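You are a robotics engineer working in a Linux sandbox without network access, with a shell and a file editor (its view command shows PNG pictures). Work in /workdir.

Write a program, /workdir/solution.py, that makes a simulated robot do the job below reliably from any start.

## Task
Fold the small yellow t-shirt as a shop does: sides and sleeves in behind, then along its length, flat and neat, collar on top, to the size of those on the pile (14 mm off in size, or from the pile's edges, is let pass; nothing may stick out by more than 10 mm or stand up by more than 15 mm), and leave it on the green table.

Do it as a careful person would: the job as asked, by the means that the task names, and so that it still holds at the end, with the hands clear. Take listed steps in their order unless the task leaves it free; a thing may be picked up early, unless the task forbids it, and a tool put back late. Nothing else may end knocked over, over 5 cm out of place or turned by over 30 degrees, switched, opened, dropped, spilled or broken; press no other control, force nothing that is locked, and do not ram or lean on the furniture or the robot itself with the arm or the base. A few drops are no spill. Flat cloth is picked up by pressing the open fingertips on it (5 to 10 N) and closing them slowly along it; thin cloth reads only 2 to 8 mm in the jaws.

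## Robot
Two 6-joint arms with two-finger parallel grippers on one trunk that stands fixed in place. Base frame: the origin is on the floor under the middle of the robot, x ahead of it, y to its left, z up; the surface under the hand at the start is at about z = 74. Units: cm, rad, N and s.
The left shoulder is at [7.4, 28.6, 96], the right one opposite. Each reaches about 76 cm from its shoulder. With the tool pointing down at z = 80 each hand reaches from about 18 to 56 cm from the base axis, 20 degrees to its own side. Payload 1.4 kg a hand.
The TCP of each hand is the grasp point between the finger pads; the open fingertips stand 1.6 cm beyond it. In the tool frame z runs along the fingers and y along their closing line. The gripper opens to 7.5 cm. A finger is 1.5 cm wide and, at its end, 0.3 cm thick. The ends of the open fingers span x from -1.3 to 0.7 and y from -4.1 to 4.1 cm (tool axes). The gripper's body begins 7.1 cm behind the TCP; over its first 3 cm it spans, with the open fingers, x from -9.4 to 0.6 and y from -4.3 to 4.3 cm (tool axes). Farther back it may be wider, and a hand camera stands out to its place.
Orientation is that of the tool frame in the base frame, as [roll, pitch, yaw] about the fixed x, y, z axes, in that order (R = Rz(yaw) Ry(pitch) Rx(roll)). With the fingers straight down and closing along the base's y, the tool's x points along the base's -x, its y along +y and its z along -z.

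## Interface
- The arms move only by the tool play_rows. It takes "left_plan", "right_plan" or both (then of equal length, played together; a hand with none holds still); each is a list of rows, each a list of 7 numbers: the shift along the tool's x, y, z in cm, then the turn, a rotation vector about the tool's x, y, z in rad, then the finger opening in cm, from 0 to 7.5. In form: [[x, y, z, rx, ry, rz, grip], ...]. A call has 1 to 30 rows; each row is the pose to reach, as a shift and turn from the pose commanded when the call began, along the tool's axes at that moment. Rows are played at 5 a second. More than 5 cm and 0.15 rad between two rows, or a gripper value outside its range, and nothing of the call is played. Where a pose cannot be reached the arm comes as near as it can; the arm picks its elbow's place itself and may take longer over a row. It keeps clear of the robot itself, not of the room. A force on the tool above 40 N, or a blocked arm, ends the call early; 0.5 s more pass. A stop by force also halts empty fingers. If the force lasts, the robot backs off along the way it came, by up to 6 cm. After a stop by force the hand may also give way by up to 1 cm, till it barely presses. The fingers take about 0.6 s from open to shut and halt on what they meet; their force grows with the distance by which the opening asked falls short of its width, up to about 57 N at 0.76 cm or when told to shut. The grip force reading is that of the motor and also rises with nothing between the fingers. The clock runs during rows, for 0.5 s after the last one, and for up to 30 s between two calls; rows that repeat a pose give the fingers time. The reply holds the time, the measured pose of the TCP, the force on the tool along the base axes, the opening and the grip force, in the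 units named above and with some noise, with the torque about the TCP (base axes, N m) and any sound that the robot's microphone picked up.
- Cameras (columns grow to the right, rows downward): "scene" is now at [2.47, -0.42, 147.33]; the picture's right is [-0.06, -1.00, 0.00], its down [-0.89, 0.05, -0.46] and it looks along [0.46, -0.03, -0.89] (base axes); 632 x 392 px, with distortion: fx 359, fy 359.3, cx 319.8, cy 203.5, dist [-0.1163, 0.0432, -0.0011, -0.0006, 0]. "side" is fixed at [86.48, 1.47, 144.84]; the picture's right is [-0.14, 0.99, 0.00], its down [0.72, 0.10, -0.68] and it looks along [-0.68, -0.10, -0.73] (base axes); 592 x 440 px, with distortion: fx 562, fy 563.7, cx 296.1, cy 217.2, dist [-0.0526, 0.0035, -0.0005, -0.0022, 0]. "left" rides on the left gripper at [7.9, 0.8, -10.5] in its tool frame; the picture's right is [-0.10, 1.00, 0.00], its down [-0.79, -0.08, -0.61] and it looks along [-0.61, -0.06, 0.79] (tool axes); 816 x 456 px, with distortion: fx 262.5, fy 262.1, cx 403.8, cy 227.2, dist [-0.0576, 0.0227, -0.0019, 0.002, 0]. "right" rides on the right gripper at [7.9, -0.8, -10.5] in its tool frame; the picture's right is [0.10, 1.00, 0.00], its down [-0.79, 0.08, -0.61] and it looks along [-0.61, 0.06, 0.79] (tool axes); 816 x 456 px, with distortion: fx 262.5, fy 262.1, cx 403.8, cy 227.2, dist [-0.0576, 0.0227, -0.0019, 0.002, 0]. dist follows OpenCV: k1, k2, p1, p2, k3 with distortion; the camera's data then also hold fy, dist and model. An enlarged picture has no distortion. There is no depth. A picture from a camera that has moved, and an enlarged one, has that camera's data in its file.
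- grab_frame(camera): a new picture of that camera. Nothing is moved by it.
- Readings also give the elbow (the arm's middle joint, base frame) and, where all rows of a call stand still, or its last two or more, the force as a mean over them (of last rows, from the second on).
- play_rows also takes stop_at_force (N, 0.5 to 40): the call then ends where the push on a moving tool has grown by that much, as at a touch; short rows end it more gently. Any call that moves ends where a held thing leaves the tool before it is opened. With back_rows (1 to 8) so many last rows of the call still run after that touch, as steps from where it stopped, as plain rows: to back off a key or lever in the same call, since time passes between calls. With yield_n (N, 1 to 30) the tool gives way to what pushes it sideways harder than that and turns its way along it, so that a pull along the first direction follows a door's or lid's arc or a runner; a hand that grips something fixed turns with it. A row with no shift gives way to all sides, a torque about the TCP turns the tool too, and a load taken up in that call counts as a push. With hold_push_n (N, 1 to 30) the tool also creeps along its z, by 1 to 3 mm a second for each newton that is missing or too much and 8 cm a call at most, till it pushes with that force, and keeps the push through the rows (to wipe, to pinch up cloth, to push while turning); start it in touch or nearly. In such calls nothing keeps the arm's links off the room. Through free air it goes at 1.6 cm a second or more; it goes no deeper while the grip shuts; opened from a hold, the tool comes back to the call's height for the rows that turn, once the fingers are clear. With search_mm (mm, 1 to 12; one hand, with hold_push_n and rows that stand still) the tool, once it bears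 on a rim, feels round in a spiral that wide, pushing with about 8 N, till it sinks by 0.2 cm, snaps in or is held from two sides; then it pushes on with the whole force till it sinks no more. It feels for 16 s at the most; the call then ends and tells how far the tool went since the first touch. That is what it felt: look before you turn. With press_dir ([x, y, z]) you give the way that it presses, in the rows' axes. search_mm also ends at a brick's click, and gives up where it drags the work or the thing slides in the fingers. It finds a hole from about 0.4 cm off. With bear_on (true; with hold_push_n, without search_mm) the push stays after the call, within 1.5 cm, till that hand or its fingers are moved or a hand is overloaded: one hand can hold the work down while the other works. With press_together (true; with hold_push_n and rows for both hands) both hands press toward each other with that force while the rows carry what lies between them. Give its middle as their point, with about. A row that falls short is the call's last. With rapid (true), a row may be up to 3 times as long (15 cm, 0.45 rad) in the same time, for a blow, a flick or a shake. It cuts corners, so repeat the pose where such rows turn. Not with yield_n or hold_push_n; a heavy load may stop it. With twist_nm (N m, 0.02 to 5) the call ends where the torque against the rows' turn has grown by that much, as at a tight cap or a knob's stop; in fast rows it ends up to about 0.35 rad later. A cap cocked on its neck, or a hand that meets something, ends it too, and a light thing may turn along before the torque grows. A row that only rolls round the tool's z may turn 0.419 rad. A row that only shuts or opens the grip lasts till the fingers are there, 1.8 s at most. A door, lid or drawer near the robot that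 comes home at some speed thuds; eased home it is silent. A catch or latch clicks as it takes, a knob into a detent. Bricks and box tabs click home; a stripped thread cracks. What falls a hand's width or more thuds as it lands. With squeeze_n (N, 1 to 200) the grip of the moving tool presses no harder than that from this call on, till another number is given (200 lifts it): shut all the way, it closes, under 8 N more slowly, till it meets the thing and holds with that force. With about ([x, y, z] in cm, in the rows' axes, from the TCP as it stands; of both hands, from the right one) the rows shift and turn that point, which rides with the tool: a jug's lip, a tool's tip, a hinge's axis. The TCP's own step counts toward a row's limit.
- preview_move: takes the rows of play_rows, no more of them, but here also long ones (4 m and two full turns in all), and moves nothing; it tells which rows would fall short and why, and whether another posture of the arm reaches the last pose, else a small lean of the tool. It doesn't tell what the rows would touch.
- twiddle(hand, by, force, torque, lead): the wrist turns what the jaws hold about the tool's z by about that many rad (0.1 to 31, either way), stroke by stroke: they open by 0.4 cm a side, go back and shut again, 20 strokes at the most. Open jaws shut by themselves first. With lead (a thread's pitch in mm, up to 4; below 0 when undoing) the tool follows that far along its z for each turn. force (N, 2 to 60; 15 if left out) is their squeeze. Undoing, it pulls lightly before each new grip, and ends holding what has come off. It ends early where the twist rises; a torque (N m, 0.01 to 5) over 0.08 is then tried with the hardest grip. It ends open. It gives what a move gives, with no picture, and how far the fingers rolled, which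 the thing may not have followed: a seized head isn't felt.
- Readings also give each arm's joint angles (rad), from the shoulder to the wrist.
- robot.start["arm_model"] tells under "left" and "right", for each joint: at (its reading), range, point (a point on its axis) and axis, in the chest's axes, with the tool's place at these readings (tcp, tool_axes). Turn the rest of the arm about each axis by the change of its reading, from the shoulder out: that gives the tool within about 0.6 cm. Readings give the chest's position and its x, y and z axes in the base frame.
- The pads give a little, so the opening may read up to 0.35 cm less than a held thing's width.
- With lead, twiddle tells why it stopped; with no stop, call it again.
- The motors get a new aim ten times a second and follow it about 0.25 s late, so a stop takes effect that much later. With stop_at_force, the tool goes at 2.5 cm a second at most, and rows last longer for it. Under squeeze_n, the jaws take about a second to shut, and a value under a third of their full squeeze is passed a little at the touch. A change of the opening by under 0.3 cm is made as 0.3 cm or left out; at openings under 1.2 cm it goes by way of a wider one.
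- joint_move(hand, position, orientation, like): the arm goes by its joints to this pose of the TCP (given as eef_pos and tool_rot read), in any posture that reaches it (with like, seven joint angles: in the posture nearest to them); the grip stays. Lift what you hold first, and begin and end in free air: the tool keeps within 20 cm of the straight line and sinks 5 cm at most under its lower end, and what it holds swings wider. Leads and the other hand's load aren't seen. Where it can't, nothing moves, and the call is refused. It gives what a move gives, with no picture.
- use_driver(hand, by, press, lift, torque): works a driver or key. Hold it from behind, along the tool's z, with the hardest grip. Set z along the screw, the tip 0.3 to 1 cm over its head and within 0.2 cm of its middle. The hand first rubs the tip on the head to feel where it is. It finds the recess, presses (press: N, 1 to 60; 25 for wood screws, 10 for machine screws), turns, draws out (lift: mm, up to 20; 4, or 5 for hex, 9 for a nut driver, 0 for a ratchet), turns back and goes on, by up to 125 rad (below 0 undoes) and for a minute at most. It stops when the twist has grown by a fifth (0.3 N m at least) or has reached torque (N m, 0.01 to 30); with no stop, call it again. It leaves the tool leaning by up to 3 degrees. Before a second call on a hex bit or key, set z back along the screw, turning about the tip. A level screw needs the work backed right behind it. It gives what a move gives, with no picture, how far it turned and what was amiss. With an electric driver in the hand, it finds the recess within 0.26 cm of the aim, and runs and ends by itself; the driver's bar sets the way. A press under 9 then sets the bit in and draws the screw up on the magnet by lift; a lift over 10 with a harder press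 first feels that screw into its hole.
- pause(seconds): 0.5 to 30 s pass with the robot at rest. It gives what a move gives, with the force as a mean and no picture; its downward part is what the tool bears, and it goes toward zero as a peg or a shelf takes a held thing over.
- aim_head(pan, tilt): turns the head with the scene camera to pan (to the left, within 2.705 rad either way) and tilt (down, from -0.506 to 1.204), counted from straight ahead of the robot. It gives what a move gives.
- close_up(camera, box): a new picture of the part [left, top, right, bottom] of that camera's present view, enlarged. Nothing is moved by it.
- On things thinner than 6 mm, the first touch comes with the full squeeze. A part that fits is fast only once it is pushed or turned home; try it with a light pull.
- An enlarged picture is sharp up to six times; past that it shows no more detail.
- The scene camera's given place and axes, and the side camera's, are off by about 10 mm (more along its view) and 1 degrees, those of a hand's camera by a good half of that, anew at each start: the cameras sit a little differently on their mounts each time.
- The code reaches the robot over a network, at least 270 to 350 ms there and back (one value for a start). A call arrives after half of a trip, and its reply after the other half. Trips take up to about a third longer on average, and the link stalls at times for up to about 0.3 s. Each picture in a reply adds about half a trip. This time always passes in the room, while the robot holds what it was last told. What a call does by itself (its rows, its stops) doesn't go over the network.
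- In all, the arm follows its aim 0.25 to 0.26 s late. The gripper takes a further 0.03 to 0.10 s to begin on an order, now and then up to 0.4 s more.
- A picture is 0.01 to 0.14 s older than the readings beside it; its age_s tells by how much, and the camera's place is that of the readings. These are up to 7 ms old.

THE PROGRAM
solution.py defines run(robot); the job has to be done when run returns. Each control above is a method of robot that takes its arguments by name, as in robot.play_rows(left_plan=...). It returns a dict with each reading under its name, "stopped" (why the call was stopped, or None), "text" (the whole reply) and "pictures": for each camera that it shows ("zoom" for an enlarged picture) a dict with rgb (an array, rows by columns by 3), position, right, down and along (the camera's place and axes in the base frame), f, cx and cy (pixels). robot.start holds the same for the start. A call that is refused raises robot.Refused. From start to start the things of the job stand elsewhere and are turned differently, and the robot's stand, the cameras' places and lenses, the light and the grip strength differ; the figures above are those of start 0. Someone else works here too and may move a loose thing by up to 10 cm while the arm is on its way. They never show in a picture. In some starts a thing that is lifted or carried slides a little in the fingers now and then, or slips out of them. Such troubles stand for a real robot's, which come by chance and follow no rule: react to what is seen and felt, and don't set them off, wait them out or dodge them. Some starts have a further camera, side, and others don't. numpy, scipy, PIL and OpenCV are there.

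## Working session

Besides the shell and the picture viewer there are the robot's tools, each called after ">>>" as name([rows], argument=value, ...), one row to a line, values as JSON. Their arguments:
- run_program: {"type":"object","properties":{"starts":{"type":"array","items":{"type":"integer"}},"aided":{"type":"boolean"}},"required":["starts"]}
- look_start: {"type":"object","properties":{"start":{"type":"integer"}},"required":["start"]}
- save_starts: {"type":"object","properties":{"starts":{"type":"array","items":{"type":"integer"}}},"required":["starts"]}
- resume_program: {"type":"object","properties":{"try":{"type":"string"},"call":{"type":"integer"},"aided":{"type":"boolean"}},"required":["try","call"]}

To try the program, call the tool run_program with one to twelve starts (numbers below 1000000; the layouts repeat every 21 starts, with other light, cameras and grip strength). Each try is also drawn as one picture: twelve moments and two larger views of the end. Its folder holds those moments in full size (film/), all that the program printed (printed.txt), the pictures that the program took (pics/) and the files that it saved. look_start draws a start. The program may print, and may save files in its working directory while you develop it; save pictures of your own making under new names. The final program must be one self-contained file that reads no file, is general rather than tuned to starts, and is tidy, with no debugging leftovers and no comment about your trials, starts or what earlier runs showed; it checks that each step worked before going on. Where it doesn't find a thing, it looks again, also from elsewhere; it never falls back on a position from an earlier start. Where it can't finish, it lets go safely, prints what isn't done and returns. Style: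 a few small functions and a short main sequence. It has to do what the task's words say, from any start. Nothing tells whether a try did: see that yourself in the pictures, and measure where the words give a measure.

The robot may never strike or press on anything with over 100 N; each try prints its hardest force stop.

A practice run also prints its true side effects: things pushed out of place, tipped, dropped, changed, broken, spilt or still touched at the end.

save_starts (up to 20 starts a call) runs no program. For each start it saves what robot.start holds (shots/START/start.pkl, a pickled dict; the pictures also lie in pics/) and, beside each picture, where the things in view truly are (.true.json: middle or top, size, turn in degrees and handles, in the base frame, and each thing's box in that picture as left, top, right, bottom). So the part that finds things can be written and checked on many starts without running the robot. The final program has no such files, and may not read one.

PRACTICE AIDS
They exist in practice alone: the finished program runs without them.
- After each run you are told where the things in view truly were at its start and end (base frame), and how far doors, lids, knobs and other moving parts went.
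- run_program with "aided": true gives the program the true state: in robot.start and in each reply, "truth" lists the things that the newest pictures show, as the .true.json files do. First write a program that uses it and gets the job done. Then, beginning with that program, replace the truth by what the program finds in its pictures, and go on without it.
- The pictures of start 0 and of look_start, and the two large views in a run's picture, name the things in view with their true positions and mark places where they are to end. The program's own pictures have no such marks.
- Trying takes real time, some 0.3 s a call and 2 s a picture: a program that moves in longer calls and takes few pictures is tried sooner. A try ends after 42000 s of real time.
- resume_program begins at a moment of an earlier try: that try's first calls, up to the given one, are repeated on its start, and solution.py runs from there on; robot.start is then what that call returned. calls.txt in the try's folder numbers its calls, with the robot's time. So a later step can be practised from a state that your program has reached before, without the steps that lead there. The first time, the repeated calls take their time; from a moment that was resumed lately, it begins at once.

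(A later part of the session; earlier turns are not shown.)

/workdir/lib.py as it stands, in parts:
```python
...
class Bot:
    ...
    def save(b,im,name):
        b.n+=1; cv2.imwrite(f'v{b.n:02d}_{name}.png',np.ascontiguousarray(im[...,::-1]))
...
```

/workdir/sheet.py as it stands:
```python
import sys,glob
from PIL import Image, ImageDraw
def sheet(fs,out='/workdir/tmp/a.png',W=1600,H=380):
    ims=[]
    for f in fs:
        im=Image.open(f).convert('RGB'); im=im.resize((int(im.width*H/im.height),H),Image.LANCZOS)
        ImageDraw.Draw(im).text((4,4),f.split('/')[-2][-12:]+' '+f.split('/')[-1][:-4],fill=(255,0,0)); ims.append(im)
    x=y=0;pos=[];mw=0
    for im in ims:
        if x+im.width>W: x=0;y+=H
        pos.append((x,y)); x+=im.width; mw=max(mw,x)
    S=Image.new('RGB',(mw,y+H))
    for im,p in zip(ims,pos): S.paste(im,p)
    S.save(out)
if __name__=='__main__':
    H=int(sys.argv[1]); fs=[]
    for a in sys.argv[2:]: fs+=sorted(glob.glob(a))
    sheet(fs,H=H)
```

```bash
cd /workdir
for s in 1 15 6 10 0 5 7 13 17; do echo == $s; tail -7 runs/015_start$s/log.txt | cut -c1-150; done
```

```text
== 1
[96s/1501] near r tip [52.8  -5.87 76.18] F [1.6, 0.1, -0.2] w 4.03 ff 0.2 
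[98s/1525] press r tip [52.87 -5.8  74.2 ] F [0.0, 0.7, 4.8] w 4.03 ff 0.5 
   sight right Lpress at [52.98 -5.77 74.23] off [ 1.71 -0.93 -0.06] turn [ 2.3 -1.6 -1.8] q 1.00 n 348
   MISS {'right': array([ 0.15,  0.07, -0.  ])}
[101s/1598] shut r tip [53.68 -8.08 74.24] F [1.9, 2.0, 2.1] w 0.0 ff 42.4 
[102s/1619] up r tip [53.59 -8.05 76.14] F [-0.4, 0.9, 0.0] w 0.0 ff 41.6 
LOST
== 15
[50s/492] more r tip [ 50.09 -29.95  73.99] F [1.8, -0.6, 2.5] w 3.92 ff 0.0 
[52s/533] more r tip [ 50.07 -29.98  73.9 ] F [0.5, 0.1, 5.6] w 3.92 ff 0.3 
   sight right Rpress at [ 50.18 -29.77  74.11] off [-1.69 -0.62 -0.07] turn [ 0.9  2.9 -0.5] q 0.98 n 383
   MISS {'right': array([-0.49,  0.13, -0.  ])}
[54s/654] shut r tip [ 50.15 -28.06  73.97] F [-2.1, -2.1, 5.1] w 0.03 ff 51.0 
[56s/701] up r tip [ 49.91 -28.22  75.66] F [-1.3, -0.5, -1.6] w 0.03 ff 51.0 
LOST
== 6
[110s/1379] press r tip [60.02 -5.17 74.55] F [-1.9, -1.0, 1.3] w 3.88 ff 0.0 
[111s/1408] more r tip [60.32 -5.03 74.48] F [1.5, 1.2, 5.3] w 3.88 ff 0.2 
   sight right Lpress at [59.79 -5.71 74.12] off [-2.5  -1.42  0.09] turn [ 2.1 -0.6  1.9] q 1.00 n 345
   MISS {'right': array([-0.55, -0.25, -0.  ])}
[114s/1482] shut r tip [61.01 -6.42 74.39] F [1.4, 2.1, 4.7] w 0.0 ff 45.1 
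[115s/1509] up r tip [60.95 -6.25 76.79] F [0.1, 0.1, -0.5] w 0.0 ff 44.9 
LOST
== 10
[102s/1565] near r tip [61.86 -4.88 76.06] F [0.5, 0.9, 0.0] w 3.89 ff 0.0 
[104s/1595] press r tip [61.78 -5.19 74.33] F [-1.4, -0.5, 8.8] w 3.86 ff 0.0 
   sight right Lpress at [61.85 -5.17 74.11] off [ 1.55 -1.26  0.09] turn [ 2.6 -0.1  0.2] q 1.00 n 201
   MISS {'right': array([ 0.05, -0.06, -0.  ])}
[107s/1644] shut r tip [62.18 -6.03 74.24] F [-1.3, 3.0, 7.3] w 0.0 ff 42.7 
[108s/1660] up r tip [62.29 -6.4  76.71] F [-0.5, -0.1, -0.6] w 0.0 ff 42.5 
LOST
== 0
   sight right Epress at [62.86 -6.95 74.11] off [-1.63  2.05 -0.02] turn [-3.2 -4.3  0.3] q 1.00 n 160
   MISS {'left': array([-1.12,  0.21, -0.  ]), 'right': array([-0.76, -0.8 , -0.  ])}
[177s/2499] shut l tip [63.08  4.85 75.66] F [4.2, -0.4, 5.2] w 0.14 ff 57.0 
[177s/2499] shut r tip [61.64 -8.04 74.23] F [2.7, 0.6, 3.2] w 0.0 ff 43.2 
[179s/2531] up l tip [63.25  4.83 78.03] F [-1.8, -0.4, 1.2] w 0.14 ff 57.1 
[179s/2531] up r tip [61.76 -8.03 76.85] F [-4.3, -1.7, 0.3] w 0.0 ff 43.0 
LOST
== 5
   sight right Epress at [61.27 -9.18 74.12] off [-1.77  1.63 -1.17] turn [-2.4  1.9 -2.9] q 1.00 n 219
   MISS {'left': array([ 0.19,  0.03, -0.  ]), 'right': array([ 0.07, -0.22, -0.  ])}
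[174s/2365] shut l tip [60.35  5.1  74.99] F [3.6, -0.3, 3.8] w 0.0 ff 35.1 
[174s/2365] shut r tip [60.03 -8.28 73.95] F [2.1, 1.1, 4.3] w 0.2 ff 53.6 
[175s/2388] up l tip [60.58  5.13 77.78] F [-2.7, 0.8, 0.2] w 0.0 ff 35.9 
[175s/2388] up r tip [60.26 -8.23 76.59] F [-2.5, -1.3, 0.9] w 0.2 ff 53.1 
LOST
== 7
   sight right Epress at [61.36 -8.1  74.05] off [0.92 0.3  0.02] turn [-1.8 -1.3 -0.8] q 1.00 n 324
   MISS {'right': array([-0.16, -0.24, -0.  ])}
[180s/2528] shut l tip [60.02  5.3  74.33] F [3.1, 0.6, 4.8] w 0.0 ff 41.8 
[180s/2528] shut r tip [60.86 -6.8  74.14] F [2.0, -1.2, 4.6] w 0.41 ff 6.6 
[181s/2561] up l tip [60.21  5.33 76.81] F [-1.5, 0.7, 1.2] w 0.0 ff 41.9 
[181s/2561] up r tip [61.02 -6.94 76.61] F [-1.9, -0.7, 0.3] w 0.26 ff 54.4 
LOST
== 13
   sight right Epress at [61.43 -7.44 74.09] off [ 0.72  1.33 -0.21] turn [-0.3 -1.7 -0.6] q 1.00 n 111
   MISS {'right': array([ 0.02, -0.38, -0.  ])}
[184s/2579] shut l tip [60.62  5.73 74.99] F [2.7, 0.5, 4.8] w 0.21 ff 41.9 
[184s/2579] shut r tip [60.24 -6.14 73.9 ] F [3.5, 0.2, 5.0] w 0.0 ff 20.3 
[185s/2597] up l tip [60.84  5.72 77.48] F [-3.4, 0.2, 0.1] w 0.21 ff 41.2 
[185s/2597] up r tip [60.34 -6.23 76.42] F [-4.0, -0.8, 0.1] w 0.0 ff 19.4 
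LOST
== 17
   sight right Epress at [62.06 -9.3  74.1 ] off [ 0.22  3.07 -1.18] turn [-2.4  3.  -3.8] q 1.00 n 36
   MISS {'right': array([-0.16, -0.5 , -0.  ])}
[179s/2487] shut l tip [61.56  2.93 73.79] F [1.7, 0.4, 4.1] w 0.21 ff 50.2 
[179s/2487] shut r tip [61.08 -8.1  73.68] F [1.9, -0.9, 5.1] w 0.0 ff 26.0 
[180s/2515] up l tip [61.77  2.87 76.72] F [-0.6, 0.1, -0.2] w 0.21 ff 50.0 
[180s/2515] up r tip [61.34 -8.17 76.38] F [-2.4, -0.9, 0.2] w 0.0 ff 25.9 
LOST
```

```bash
cd /workdir && python3 sheet.py 250 'runs/015_start*/v*lost_[lr]*'
```

```text
(no output)
```

View /workdir/tmp/a.png

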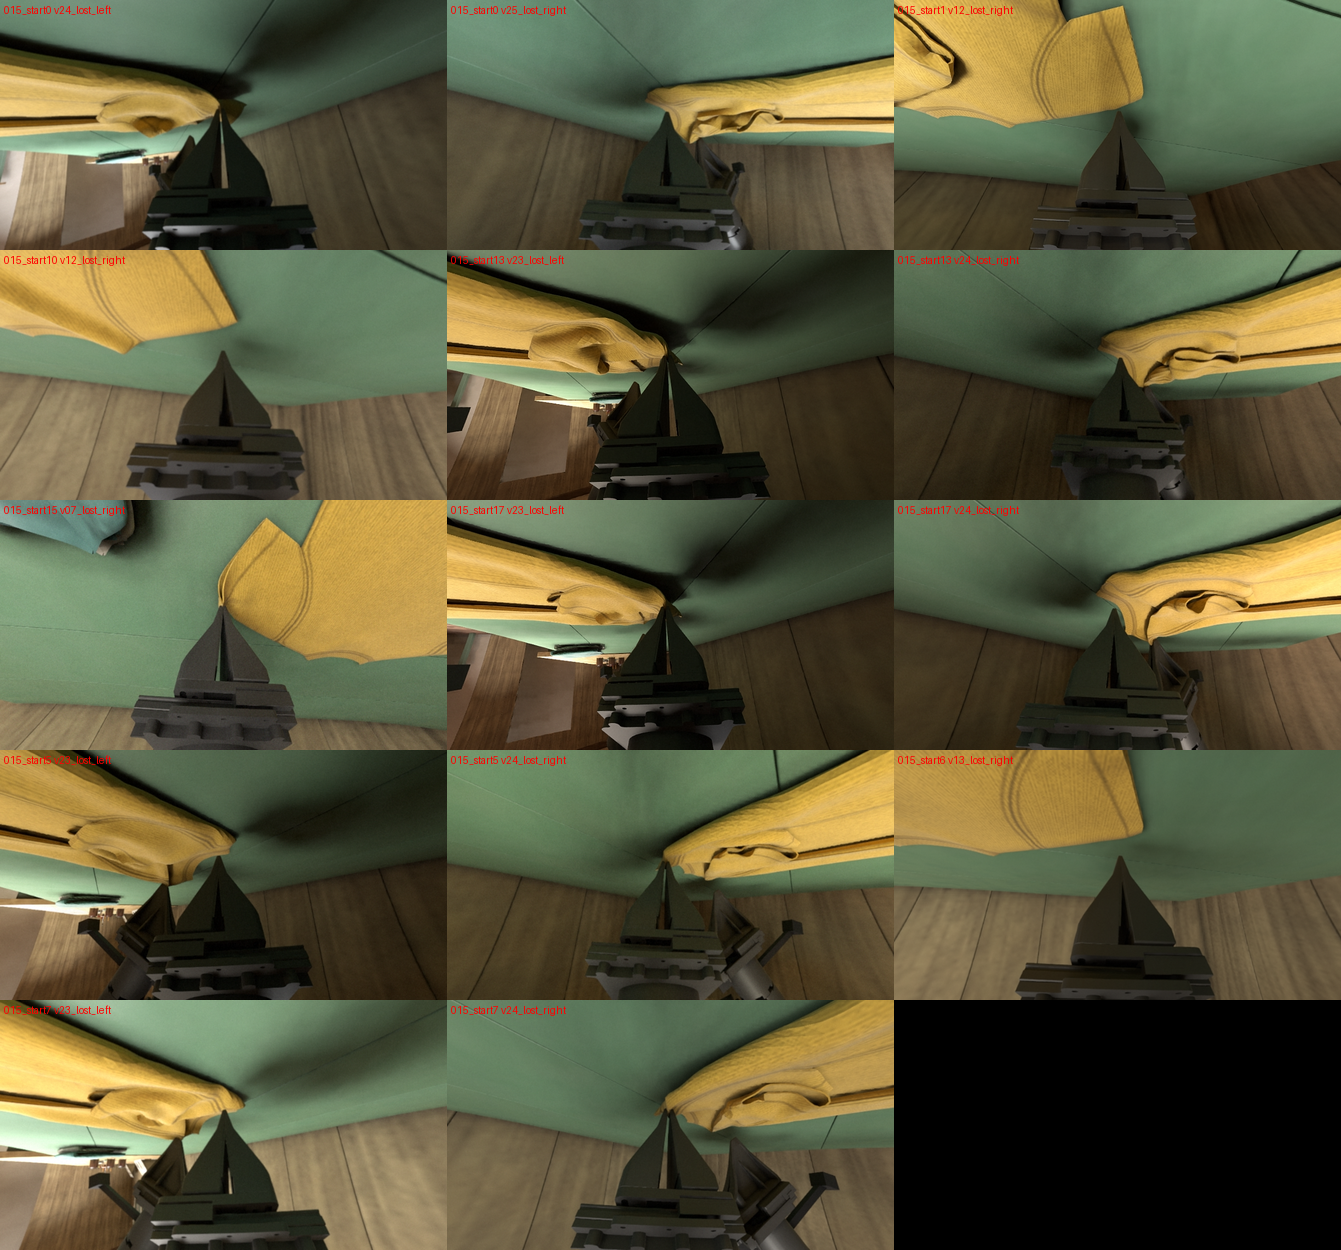

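```bash
cd /workdir && for s in 19 11; do echo == $s; sed -n '/^LAST/,$p' runs/015_start$s/log.txt | grep -vE "^\[.*(go|over|near|again|free|more) " | cut -c1-150 | sed 's/np.float64//g; s/array//g'; done; python3 sheet.py 320 'runs/015_start1[19]/v*_C.png' 'runs/015_start1[19]/v*_E_lift*.png' 'runs/015_start1[19]/v*_E_top*.png' 'runs/015_start1[19]/v*_E_held.png' 'runs/015_start1[19]/v*_E.png' 'runs/015_start1[19]/v*_E_side.png' 
```

```text
== 19
LAST [29.31  0.24 -0.09  1.  ] (45, 110) (2.0, 1.85) lean 0.45 sweep False {'left': (7.697937758065638), 'right': (7.9657370033772
   sight left Epre at [39.15  9.13 84.87] off [ 0.87  0.1  -0.62] turn [ 5.1 -1.3 -3.3] q 0.93 n 234
   sight right Epre at [ 40.49 -11.34  84.96] off [ 1.42 -0.45 -0.68] turn [-6.5  4.1  0.7] q 0.92 n 229
   sight left Eover at [63.27  4.46 77.89] off [ 0.87  0.1  -0.62] turn [ 5.1 -1.3 -3.3] q 0.00 n 13
   sight right Eover at [ 61.5  -10.14  78.22] off [ 0.76 -0.33 -1.51] turn [-3.7  3.   0.5] q 1.00 n 328
[158s/2108] press l tip [64.02  4.36 74.33] F [1.3, 0.2, 6.6] w 4.61 ff 0.8 
[158s/2108] press r tip [ 62.81 -10.25  74.11] F [0.3, -0.2, 6.8] w 4.46 ff 0.0 
   sight left Epress at [64.02  4.36 74.1 ] off [ 0.87  0.1  -0.86] turn [ 5.1 -1.3 -3.3] q 0.00 n 0
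   sight right Epress at [ 62.79 -10.3   74.09] off [ 0.74 -0.38 -1.53] turn [-3.7  3.4  0.2] q 1.00 n 151
   MISS {'left': ([-0.49,  0.31, -0.  ]), 'right': ([-0.71, -0.11, -0.  ])}
[164s/2208] press l tip [63.31  5.03 74.4 ] F [2.5, -0.4, 3.3] w 4.61 ff 0.2 
[164s/2208] press r tip [ 61.35 -10.69  74.23] F [2.2, 0.4, 1.6] w 4.45 ff 0.3 
   sight left Epress at [63.26  5.19 74.1 ] off [ 0.87  0.1  -0.84] turn [ 5.1 -1.3 -3.3] q 0.00 n 11
   sight right Epress at [ 61.31 -10.14  74.11] off [ 0.67  0.37 -1.51] turn [-4.5  1.9  1.2] q 1.00 n 152
   MISS {'left': ([ 0.27, -0.51, -0.  ]), 'right': ([ 0.77, -0.26, -0.  ])}
[173s/2405] press r tip [ 62.85 -10.55  74.11] F [-0.7, -0.2, 6.0] w 4.46 ff 0.1 
   sight right Epress at [ 62.93 -10.23  74.07] off [ 0.84 -0.02 -1.54] turn [-4.5  2.6  0.3] q 1.00 n 191
   MISS {'right': ([-0.85, -0.17, -0.  ])}
[176s/2465] shut l tip [62.11  3.91 74.49] F [2.3, -0.8, 4.3] w 0.16 ff 58.3 
[176s/2465] shut r tip [61.6  -8.53 74.23] F [2.4, 0.1, 4.3] w 0.2 ff 58.2 
[177s/2502] up l tip [62.08  3.98 76.99] F [-4.7, 2.0, -0.3] w 0.16 ff 58.5 
[177s/2502] up r tip [61.75 -8.6  76.91] F [-1.0, -1.3, -0.5] w 0.2 ff 58.1 
   PICK {'left': ([31.8 ,  6.33]), 'right': ([32.82, -5.87])}
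[180s/2638] lift l tip [60.87  3.57 83.98] F [1.6, -0.6, -0.6] w 0.16 ff 57.8 
[180s/2638] lift r tip [60.75 -8.18 83.76] F [2.8, 0.6, 0.0] w 0.18 ff 58.1 
   truth E_lift {'corners': [[33.4, 7.6, 74.3], [32.4, -9.6, 75.0], [64.0, -6.6, 84.1], [64.6, 1.9, 84.2]], 'top_z': 84.4, 'own_corners': [[32.4, -7.3
   HEM [32.58 -0.75 -0.04  1.  ] 0.99 short -6.8
[184s/2726] top l tip [50.35  5.1  87.6 ] F [1.8, -0.2, 0.4] w 0.16 ff 58.2 
[184s/2726] top r tip [49.86 -7.24 88.76] F [1.6, 0.7, -0.3] w 0.16 ff 57.8 
   truth E_top {'corners': [[33.4, 7.6, 75.2], [32.4, -9.6, 75.0], [50.0, -10.0, 76.1], [51.6, 6.5, 76.7]], 'top_z': 90.2, 'own_corners': [[32.4, -7.3
   TOP shift [-0.01  0.11 -0.    0.  ] 1.0
[188s/2845] fall l tip [38.95  6.2  81.14] F [0.2, 0.1, 0.4] w 0.16 ff 57.9 
[188s/2845] fall r tip [37.17 -6.88 81.16] F [0.1, -1.1, 0.7] w 0.16 ff 57.8 
   sight left Ehover at [37.97  4.45 77.95] off [-0.1  -1.64 -3.82] turn [ 1.8  1.9 -4.8] q 0.98 n 103
   sight right Ehover at [37.32 -7.36 80.63] off [ 1.57 -0.93 -1.2 ] turn [-5.4  3.9  3.2] q 0.94 n 270
[191s/2932] settle l tip [37.48  6.63 76.38] F [0.9, -0.2, 0.9] w 0.16 ff 57.6 
[191s/2932] settle r tip [36.15 -6.91 76.69] F [-1.0, -0.8, 2.6] w 0.16 ff 58.0 
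   END {'left': ([4.6 , 7.47]), 'right': ([ 3.85, -6.12])} {'left': ([4.7 , 7.45]), 'right': ([ 3.68, -6.27])}
   truth E_held {'corners': [[33.4, 7.7, 75.2], [32.5, -9.2, 75.3], [48.3, -9.9, 74.8], [49.4, 6.6, 74.9]], 'top_z': 78.2, 'own_corners': [[32.4, -7.0
   truth E {'corners': [[33.4, 7.7, 75.2], [32.5, -9.4, 75.2], [48.4, -9.9, 74.8], [49.5, 6.5, 75.7]], 'top_z': 78.0, 'own_corners': [[32.5, -7.0, 74.
   FINAL rect [18.2 17.7] [ 0.06 -8.47] [18.14  9.53]
== 11
LAST [28.53  1.05 -0.04  1.  ] (45, 110) (2.0, 1.85) lean 0.45 sweep True {'left': (7.8265443835181205), 'right': (8.0820865244793
   sight left Epre at [38.92 11.4  85.22] off [-0.67 -0.41 -0.24] turn [ 2.5 -0.   3. ] q 0.90 n 213
   sight right Epre at [39.15 -9.64 84.84] off [ 0.11  0.48 -0.52] turn [-3.  -1.  -0.8] q 0.96 n 223
   sight left Eover at [62.66  6.82 78.56] off [-0.21 -0.5  -0.36] turn [2.2 1.3 2.5] q 1.00 n 45
   sight right Eover at [61.41 -7.43 78.67] off [-0.14  0.74 -0.67] turn [-1.4 -1.3 -0.2] q 1.00 n 385
[165s/2244] press l tip [63.    7.13 74.06] F [0.0, 0.6, 4.4] w 4.44 ff 0.2 
[165s/2244] press r tip [62.36 -8.33 73.87] F [1.6, 0.3, 6.4] w 4.34 ff 0.0 
   sight left Epress at [63.29  6.94 74.07] off [-0.06 -0.68 -0.26] turn [ 2.4 -1.1  1.5] q 1.00 n 66
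   sight right Epress at [62.33 -8.05 74.1 ] off [-0.16  1.02 -0.42] turn [-1.4 -1.1 -0.3] q 1.00 n 352
   MISS {'left': ([-0.81,  0.22, -0.  ]), 'right': ([-0.64, -0.17, -0.  ])}
[172s/2377] press l tip [61.55  7.54 74.1 ] F [0.7, 0.4, 1.0] w 4.44 ff 0.5 
[172s/2377] press r tip [60.9  -8.58 73.99] F [-0.6, 0.0, 1.8] w 4.34 ff 0.3 
   sight left Epress at [61.77  7.84 74.08] off [-0.26 -0.25 -0.29] turn [ 2.9 -0.1  1.1] q 1.00 n 61
   sight right Epress at [61.44 -8.03 74.13] off [ 0.28  1.48 -0.47] turn [-2.9 -2.2  0.2] q 1.00 n 331
   MISS {'left': ([ 0.71, -0.68, -0.  ]), 'right': ([ 0.25, -0.18, -0.  ])}
[181s/2549] press l tip [62.76  6.38 74.14] F [0.9, 0.2, 5.7] w 4.44 ff 0.1 
   sight left Epress at [62.74  6.65 74.1 ] off [-0.23 -0.24 -0.39] turn [ 2.7 -1.3  1.2] q 1.00 n 98
   MISS {'left': ([-0.27,  0.51, -0.  ])}
[184s/2607] shut l tip [61.4   4.73 74.13] F [3.8, -0.4, 2.8] w 0.15 ff 54.6 
[184s/2607] shut r tip [59.81 -7.01 73.9 ] F [2.9, -2.3, 4.6] w 0.17 ff 47.3 
[186s/2635] up l tip [61.62  4.89 76.63] F [-2.5, 1.5, 0.9] w 0.15 ff 55.5 
[186s/2635] up r tip [60.18 -7.02 76.64] F [-2.6, -1.3, 0.3] w 0.17 ff 48.1 
   PICK {'left': ([32.34,  5.48]), 'right': ([31.68, -6.06])}
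[189s/2708] lift l tip [60.26  4.9  83.86] F [2.5, -0.3, -1.2] w 0.15 ff 54.8 
[189s/2708] lift r tip [58.97 -6.15 83.81] F [3.5, 1.6, -1.1] w 0.17 ff 47.5 
   truth E_lift {'corners': [[33.9, 9.8, 74.2], [32.6, -5.1, 75.0], [63.5, -4.2, 85.1], [65.5, 4.0, 83.0]], 'top_z': 85.4, 'own_corners': [[33.5, -2.7
   HEM [31.86  1.5  -0.07  1.  ] 0.99 short 3.1
[191s/2771] lift l tip [60.58  5.06 87.63] F [2.5, -1.0, -1.8] w 0.15 ff 55.2 
[191s/2771] lift r tip [59.32 -6.15 87.71] F [0.7, -0.1, -1.1] w 0.17 ff 47.3 
   truth E_lift {'corners': [[37.2, 9.6, 74.2], [35.9, -5.4, 75.0], [63.9, -4.4, 89.5], [65.9, 4.1, 87.7]], 'top_z': 89.5, 'own_corners': [[36.8, -2.9
   HEM [35.17  1.33 -0.07  1.  ] 1.0 short -0.2
[194s/2865] top l tip [53.19  5.78 87.83] F [3.3, -1.2, 0.2] w 0.15 ff 55.4 
[194s/2865] top r tip [52.5  -5.17 87.28] F [2.2, -0.1, -0.2] w 0.17 ff 47.6 
   truth E_top {'corners': [[37.2, 9.7, 75.2], [35.9, -5.4, 75.0], [54.9, -6.9, 79.1], [58.1, 5.0, 87.7]], 'top_z': 89.9, 'own_corners': [[36.8, -2.9,
   TOP shift [-0.02  0.12 -0.01  0.  ] 1.0
[198s/2915] fall l tip [40.89  7.   80.63] F [0.9, -0.1, -0.9] w 0.11 ff 54.6 
[198s/2915] fall r tip [40.81 -3.76 80.82] F [0.0, -0.6, 0.1] w 0.17 ff 47.1 
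   sight left Ehover at [40.02  5.86 77.8 ] off [-1.54 -1.55 -3.08] turn [1.4 5.5 3.4] q 0.74 n 97
   sight right Ehover at [40.43 -3.89 80.62] off [-0.27  0.34 -0.71] turn [-0.9 -0.1  1.7] q 1.00 n 281
[201s/2969] settle l tip [39.85  7.21 77.06] F [-0.4, -0.6, 1.5] w 0.11 ff 54.8 
[201s/2969] settle r tip [39.52 -3.74 76.74] F [0.8, 0.0, 0.9] w 0.15 ff 47.1 
   END {'left': ([4.23, 6.11]), 'right': ([ 4.77, -4.83])} {'left': ([4.16, 6.1 ]), 'right': ([ 4.82, -4.74])}
   truth E_held {'corners': [[37.2, 9.8, 75.2], [35.9, -5.3, 75.1], [52.6, -7.3, 75.2], [53.1, 8.2, 74.5]], 'top_z': 81.7, 'own_corners': [[36.8, -2.9
   truth E {'corners': [[37.2, 9.8, 75.2], [35.9, -5.4, 75.0], [52.7, -7.3, 75.0], [53.1, 8.2, 74.5]], 'top_z': 78.5, 'own_corners': [[36.8, -2.9, 74.
   FINAL rect [16.4 18.2] [ 0.07 -7.74] [18.27  8.73]
```

View /workdir/tmp/a.png

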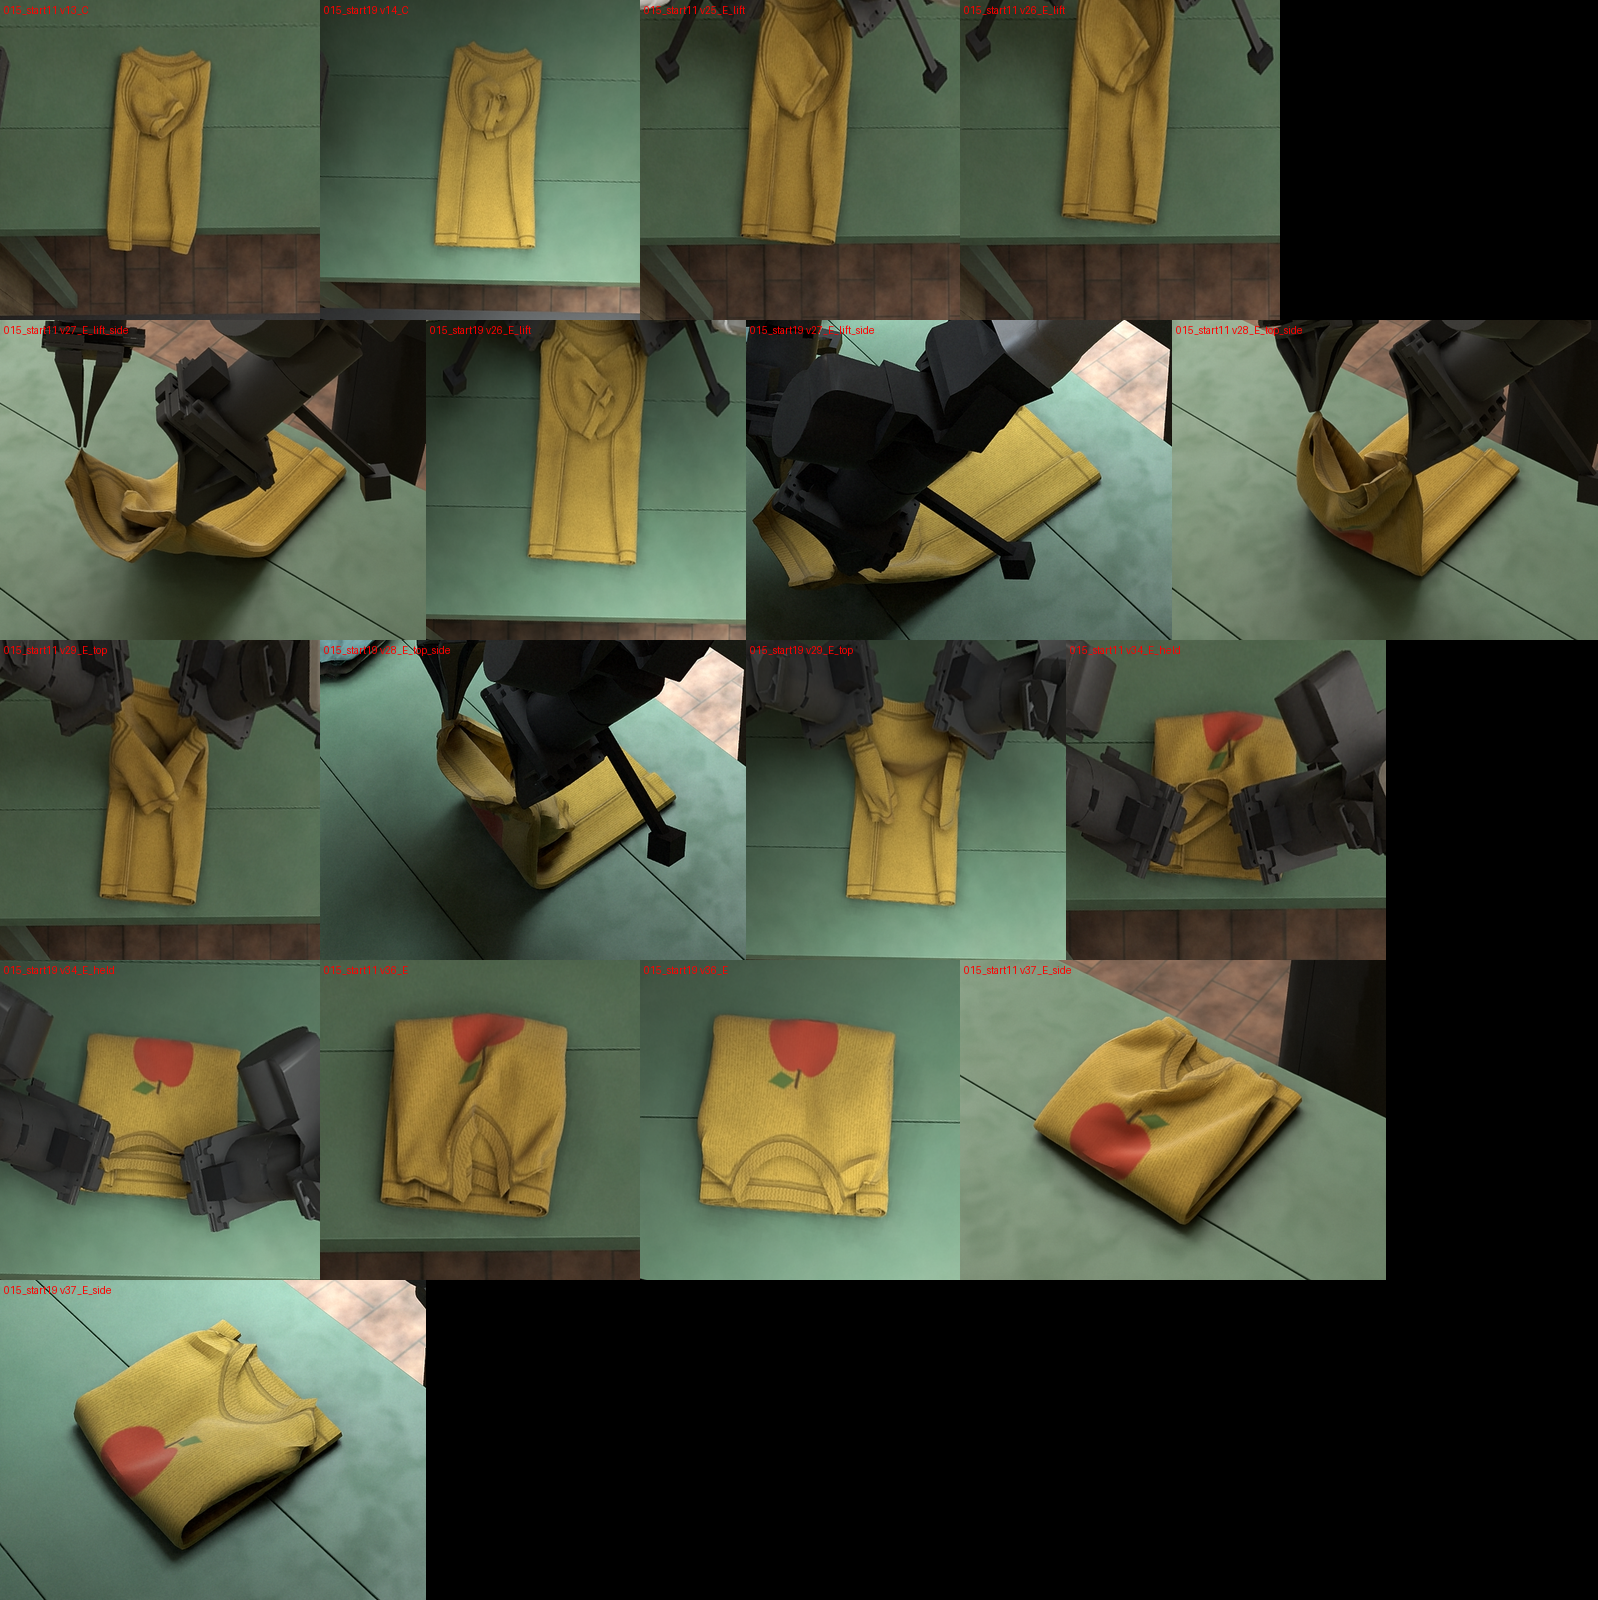

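```bash
cd /workdir
cat > tmp/last.py <<'E'
import sys,glob
from PIL import Image, ImageDraw
run=sys.argv[1]; starts=sys.argv[2].split(','); names=sys.argv[3].split(','); box=[float(v) for v in sys.argv[4].split(',')] if len(sys.argv)>4 else [0,0,1,1]; cols=int(sys.argv[5]) if len(sys.argv)>5 else 4
ims=[]
for s in starts:
    for nm in names:
        f=sorted(glob.glob(f'runs/{run}_start{s}/v[0-9]*_{nm}.png'))
        f=[x for x in f if x.split('/')[-1].split('_',1)[1]==nm+'.png']
        if not f: continue
        im=Image.open(f[-1]).convert('RGB'); W,H=im.size; im=im.crop((int(W*box[0]),int(H*box[1]),int(W*box[2]),int(H*box[3])))
        w=1600//cols; im=im.resize((w,int(im.height*w/im.width)),Image.LANCZOS); ImageDraw.Draw(im).text((3,3),s+' '+nm,fill=(255,0,0)); ims.append(im)
h=max(i.height for i in ims); S=Image.new('RGB',(1600,h*((len(ims)+cols-1)//cols)))
for i,im in enumerate(ims): S.paste(im,(i%cols*(1600//cols),i//cols*h))
S.save('tmp/a.png')
E
python3 tmp/last.py 015 0,5,7,13,17,19,11,3 Epress_left,Epress_right 0.25,0.15,0.75,0.7 4; for s in 0 5 7 13 17; do echo == $s; sed -n '/^LAST/,$p' runs/015_start$s/log.txt | grep -E "LAST|sight|shut" | cut -c1-130 | sed 's/np.float64//g; s/array//g; s/  */ /g'; done
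```

```text
== 0
LAST [28.56 1.07 -0.04 1. ] (60, 90) (2.0, 1.85) lean 0.45 sweep False {'left': (7.071505281340291), 'right': np.floa
 sight left Epre at [39.51 12.36 86.88] off [-1.35 -0.39 1.75] turn [ 2.4 -3.8 -1.3] q 0.84 n 218
 sight right Epre at [38.32 -9.17 85.57] off [-1.54 0.62 0.32] turn [-2.4 -3.1 -0.3] q 0.82 n 263
 sight left Eover at [64.19 4.88 78.81] off [ 0.03 -1.18 2.08] turn [ 1.1 -3.3 -0.1] q 1.00 n 48
 sight right Eover at [62.44 -8.12 78.94] off [-1.27 -0.05 0.21] turn [-0.9 -3.4 -0. ] q 1.00 n 384
 sight left Epress at [64.38 4.5 74.1 ] off [-0.12 -2.17 0.28] turn [ 1.4 -4.6 -0.4] q 1.00 n 43
 sight right Epress at [62.61 -6.99 74.09] off [-1.55 0.75 0.06] turn [-1.8 -3.4 -1. ] q 1.00 n 84
 sight left Epress at [62.23 7.16 74.1 ] off [ 0.03 -1.18 0.44] turn [ 1.1 -3.3 -0.1] q 0.00 n 16
 sight right Epress at [61.04 -7.2 74.09] off [-1.73 1.79 0.1 ] turn [-3. -5.1 0.2] q 0.98 n 194
 sight left Epress at [64.25 5.7 74.1 ] off [ 0.03 -1.18 0.23] turn [ 1.1 -3.3 -0.1] q 0.00 n 3
 sight right Epress at [62.86 -6.95 74.11] off [-1.63 2.05 -0.02] turn [-3.2 -4.3 0.3] q 1.00 n 160
[177s/2499] shut l tip [63.08 4.85 75.66] F [4.2, -0.4, 5.2] w 0.14 ff 57.0 
[177s/2499] shut r tip [61.64 -8.04 74.23] F [2.7, 0.6, 3.2] w 0.0 ff 43.2 
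== 5
LAST [28.23 -0.27 -0.03 1. ] (45, 110) (2.0, 1.85) lean 0.45 sweep False {'left': (7.904315640020187), 'right': np.flo
 sight left Epre at [39.24 9.48 85.63] off [-1.54 0.81 -0.34] turn [ 4.5 0.9 -1.8] q 0.92 n 204
 sight right Epre at [ 38.92 -11.85 84.25] off [-1.65 0.1 -1.29] turn [-4. 3.4 -3.2] q 1.00 n 350
 sight left Eover at [60.95 6.47 77.3 ] off [-1.54 0.81 -0.34] turn [ 4.5 0.9 -1.8] q 0.00 n 10
 sight right Eover at [61.31 -8.31 78.53] off [-1.82 0.9 -1.46] turn [-1.9 2.8 -3.2] q 1.00 n 355
 sight left Epress at [62.87 6.32 74.1 ] off [-1.54 0.81 -1.16] turn [ 4.5 0.9 -1.8] q 0.00 n 8
 sight right Epress at [61.48 -8.95 74.1 ] off [-1.92 1.41 -1.11] turn [-2.4 2.1 -3.1] q 1.00 n 240
 sight left Epress at [61.84 6.47 74.08] off [-1.39 0.43 -1.08] turn [ 5.7 -1.9 -2.8] q 1.00 n 35
 sight right Epress at [61.27 -9.18 74.12] off [-1.77 1.63 -1.17] turn [-2.4 1.9 -2.9] q 1.00 n 219
[174s/2365] shut l tip [60.35 5.1 74.99] F [3.6, -0.3, 3.8] w 0.0 ff 35.1 
[174s/2365] shut r tip [60.03 -8.28 73.95] F [2.1, 1.1, 4.3] w 0.2 ff 53.6 
== 7
LAST [27.93 0.58 -0.04 1. ] (45, 110) (2.0, 1.85) lean 0.45 sweep True {'left': (7.788148981340227), 'right': np.floa
 sight left Epre at [40.03 10.36 85.62] off [ 2.11 -1.01 -0.08] turn [ 4.8 1.1 -2.5] q 0.81 n 399
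 sight right Epre at [ 38.88 -10.86 85.14] off [ 1.84 -0.7 0.12] turn [-1.7 -1.5 -1.6] q 0.85 n 268
 sight left Eover at [61.73 5.77 78.49] off [ 1.87 -1.77 -0.64] turn [ 4.4 2.3 -1.9] q 1.00 n 31
 sight right Eover at [60.74 -7.52 78.96] off [ 1.33 -0.23 0.08] turn [-0.5 -2. -1.2] q 1.00 n 359
 sight left Epress at [62.88 7.11 74.07] off [ 2.12 -1.37 -0.86] turn [ 4.4 0.2 -2.7] q 1.00 n 64
 sight right Epress at [61.87 -7.84 74.05] off [0.91 0.25 0.14] turn [-1.9 -1.3 -1.1] q 1.00 n 352
 sight left Epress at [61.7 7.12 74.08] off [ 2.27 -1.48 -0.79] turn [ 4.9 -0.9 -3.1] q 1.00 n 50
 sight right Epress at [60.43 -8.5 74.07] off [1.06 0.32 0.01] turn [-1.9 -1.3 -0.9] q 1.00 n 381
 sight right Epress at [61.36 -8.1 74.05] off [0.92 0.3 0.02] turn [-1.8 -1.3 -0.8] q 1.00 n 324
[180s/2528] shut l tip [60.02 5.3 74.33] F [3.1, 0.6, 4.8] w 0.0 ff 41.8 
[180s/2528] shut r tip [60.86 -6.8 74.14] F [2.0, -1.2, 4.6] w 0.41 ff 6.6 
== 13
LAST [27.99 1.49 -0.06 1. ] (60, 90) (2.0, 1.85) lean 0.45 sweep False {'left': (7.758208391716963), 'right': np.floa
 sight left Epre at [38.86 11.88 85.29] off [ 0.55 1.21 -0.16] turn [5. 1.9 2.9] q 0.87 n 206
 sight right Epre at [38.46 -9. 84.79] off [ 1.08 1.35 -0.55] turn [-0.1 -1. -1.5] q 0.93 n 293
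 sight left Eover at [62.21 6.35 77.91] off [ 0.55 1.21 -0.16] turn [5. 1.9 2.9] q 0.00 n 12
 sight right Eover at [61.56 -7.98 79.16] off [ 1.03 1.15 -0.41] turn [ 0.8 -1.7 -0.9] q 1.00 n 322
 sight left Epress at [63.02 6.02 74.1 ] off [ 0.55 1.21 -0.8 ] turn [5. 1.9 2.9] q 0.00 n 12
 sight right Epress at [61.73 -7.32 74.06] off [ 1.03 1.68 -0.21] turn [-0.4 -2.6 0.4] q 1.00 n 150
 sight left Epress at [62.26 6.68 74.1 ] off [ 0.55 1.21 -0.89] turn [5. 1.9 2.9] q 0.00 n 7
 sight right Epress at [61.07 -8.49 74.1 ] off [ 1.06 1.5 -0.09] turn [-0. -2.4 -0.6] q 1.00 n 87
 sight right Epress at [61.43 -7.44 74.09] off [ 0.72 1.33 -0.21] turn [-0.3 -1.7 -0.6] q 1.00 n 111
[184s/2579] shut l tip [60.62 5.73 74.99] F [2.7, 0.5, 4.8] w 0.21 ff 41.9 
[184s/2579] shut r tip [60.24 -6.14 73.9 ] F [3.5, 0.2, 5.0] w 0.0 ff 20.3 
== 17
LAST [28.94 0.98 -0.1 1. ] (60, 120) (2.0, 1.85) lean 0.45 sweep True {'left': (7.622757290326159), 'right': np.floa
 sight left Epre at [39.24 10.6 84.93] off [ 0.47 2.99 -1.31] turn [ 1.1 4.9 -0.8] q 0.95 n 343
 sight right Epre at [ 38.87 -10.8 83.6 ] off [ 0.44 2.21 -2.15] turn [-3.1 2.9 -4. ] q 0.99 n 336
 sight left Eover at [63.74 3.64 78.19] off [ 1.16 2.35 -1.38] turn [ 0.8 4.9 -0.4] q 1.00 n 33
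 sight right Eover at [62.15 -8.74 79. ] off [ 0.43 2.86 -1.87] turn [-1.7 3.3 -3.9] q 0.99 n 200
 sight left Epress at [63.71 5.11 74.1 ] off [ 1.16 2.35 -0.56] turn [ 0.8 4.9 -0.4] q 0.00 n 4
 sight right Epress at [62.48 -9.85 74.05] off [ 0.84 3.46 -1.24] turn [-3.1 3.2 -2.8] q 1.00 n 54
 sight left Epress at [63.56 3.73 74.09] off [ 1.36 2.17 -0.99] turn [ 1.1 0.7 -2.2] q 1.00 n 55
 sight right Epress at [ 60.97 -10.3 74.1 ] off [ 0.43 2.86 -1.3 ] turn [-1.7 3.3 -3.9] q 0.00 n 14
 sight right Epress at [62.06 -9.3 74.1 ] off [ 0.22 3.07 -1.18] turn [-2.4 3. -3.8] q 1.00 n 36
[179s/2487] shut l tip [61.56 2.93 73.79] F [1.7, 0.4, 4.1] w 0.21 ff 50.2 
[179s/2487] shut r tip [61.08 -8.1 73.68] F [1.9, -0.9, 5.1] w 0.0 ff 26.0 
```

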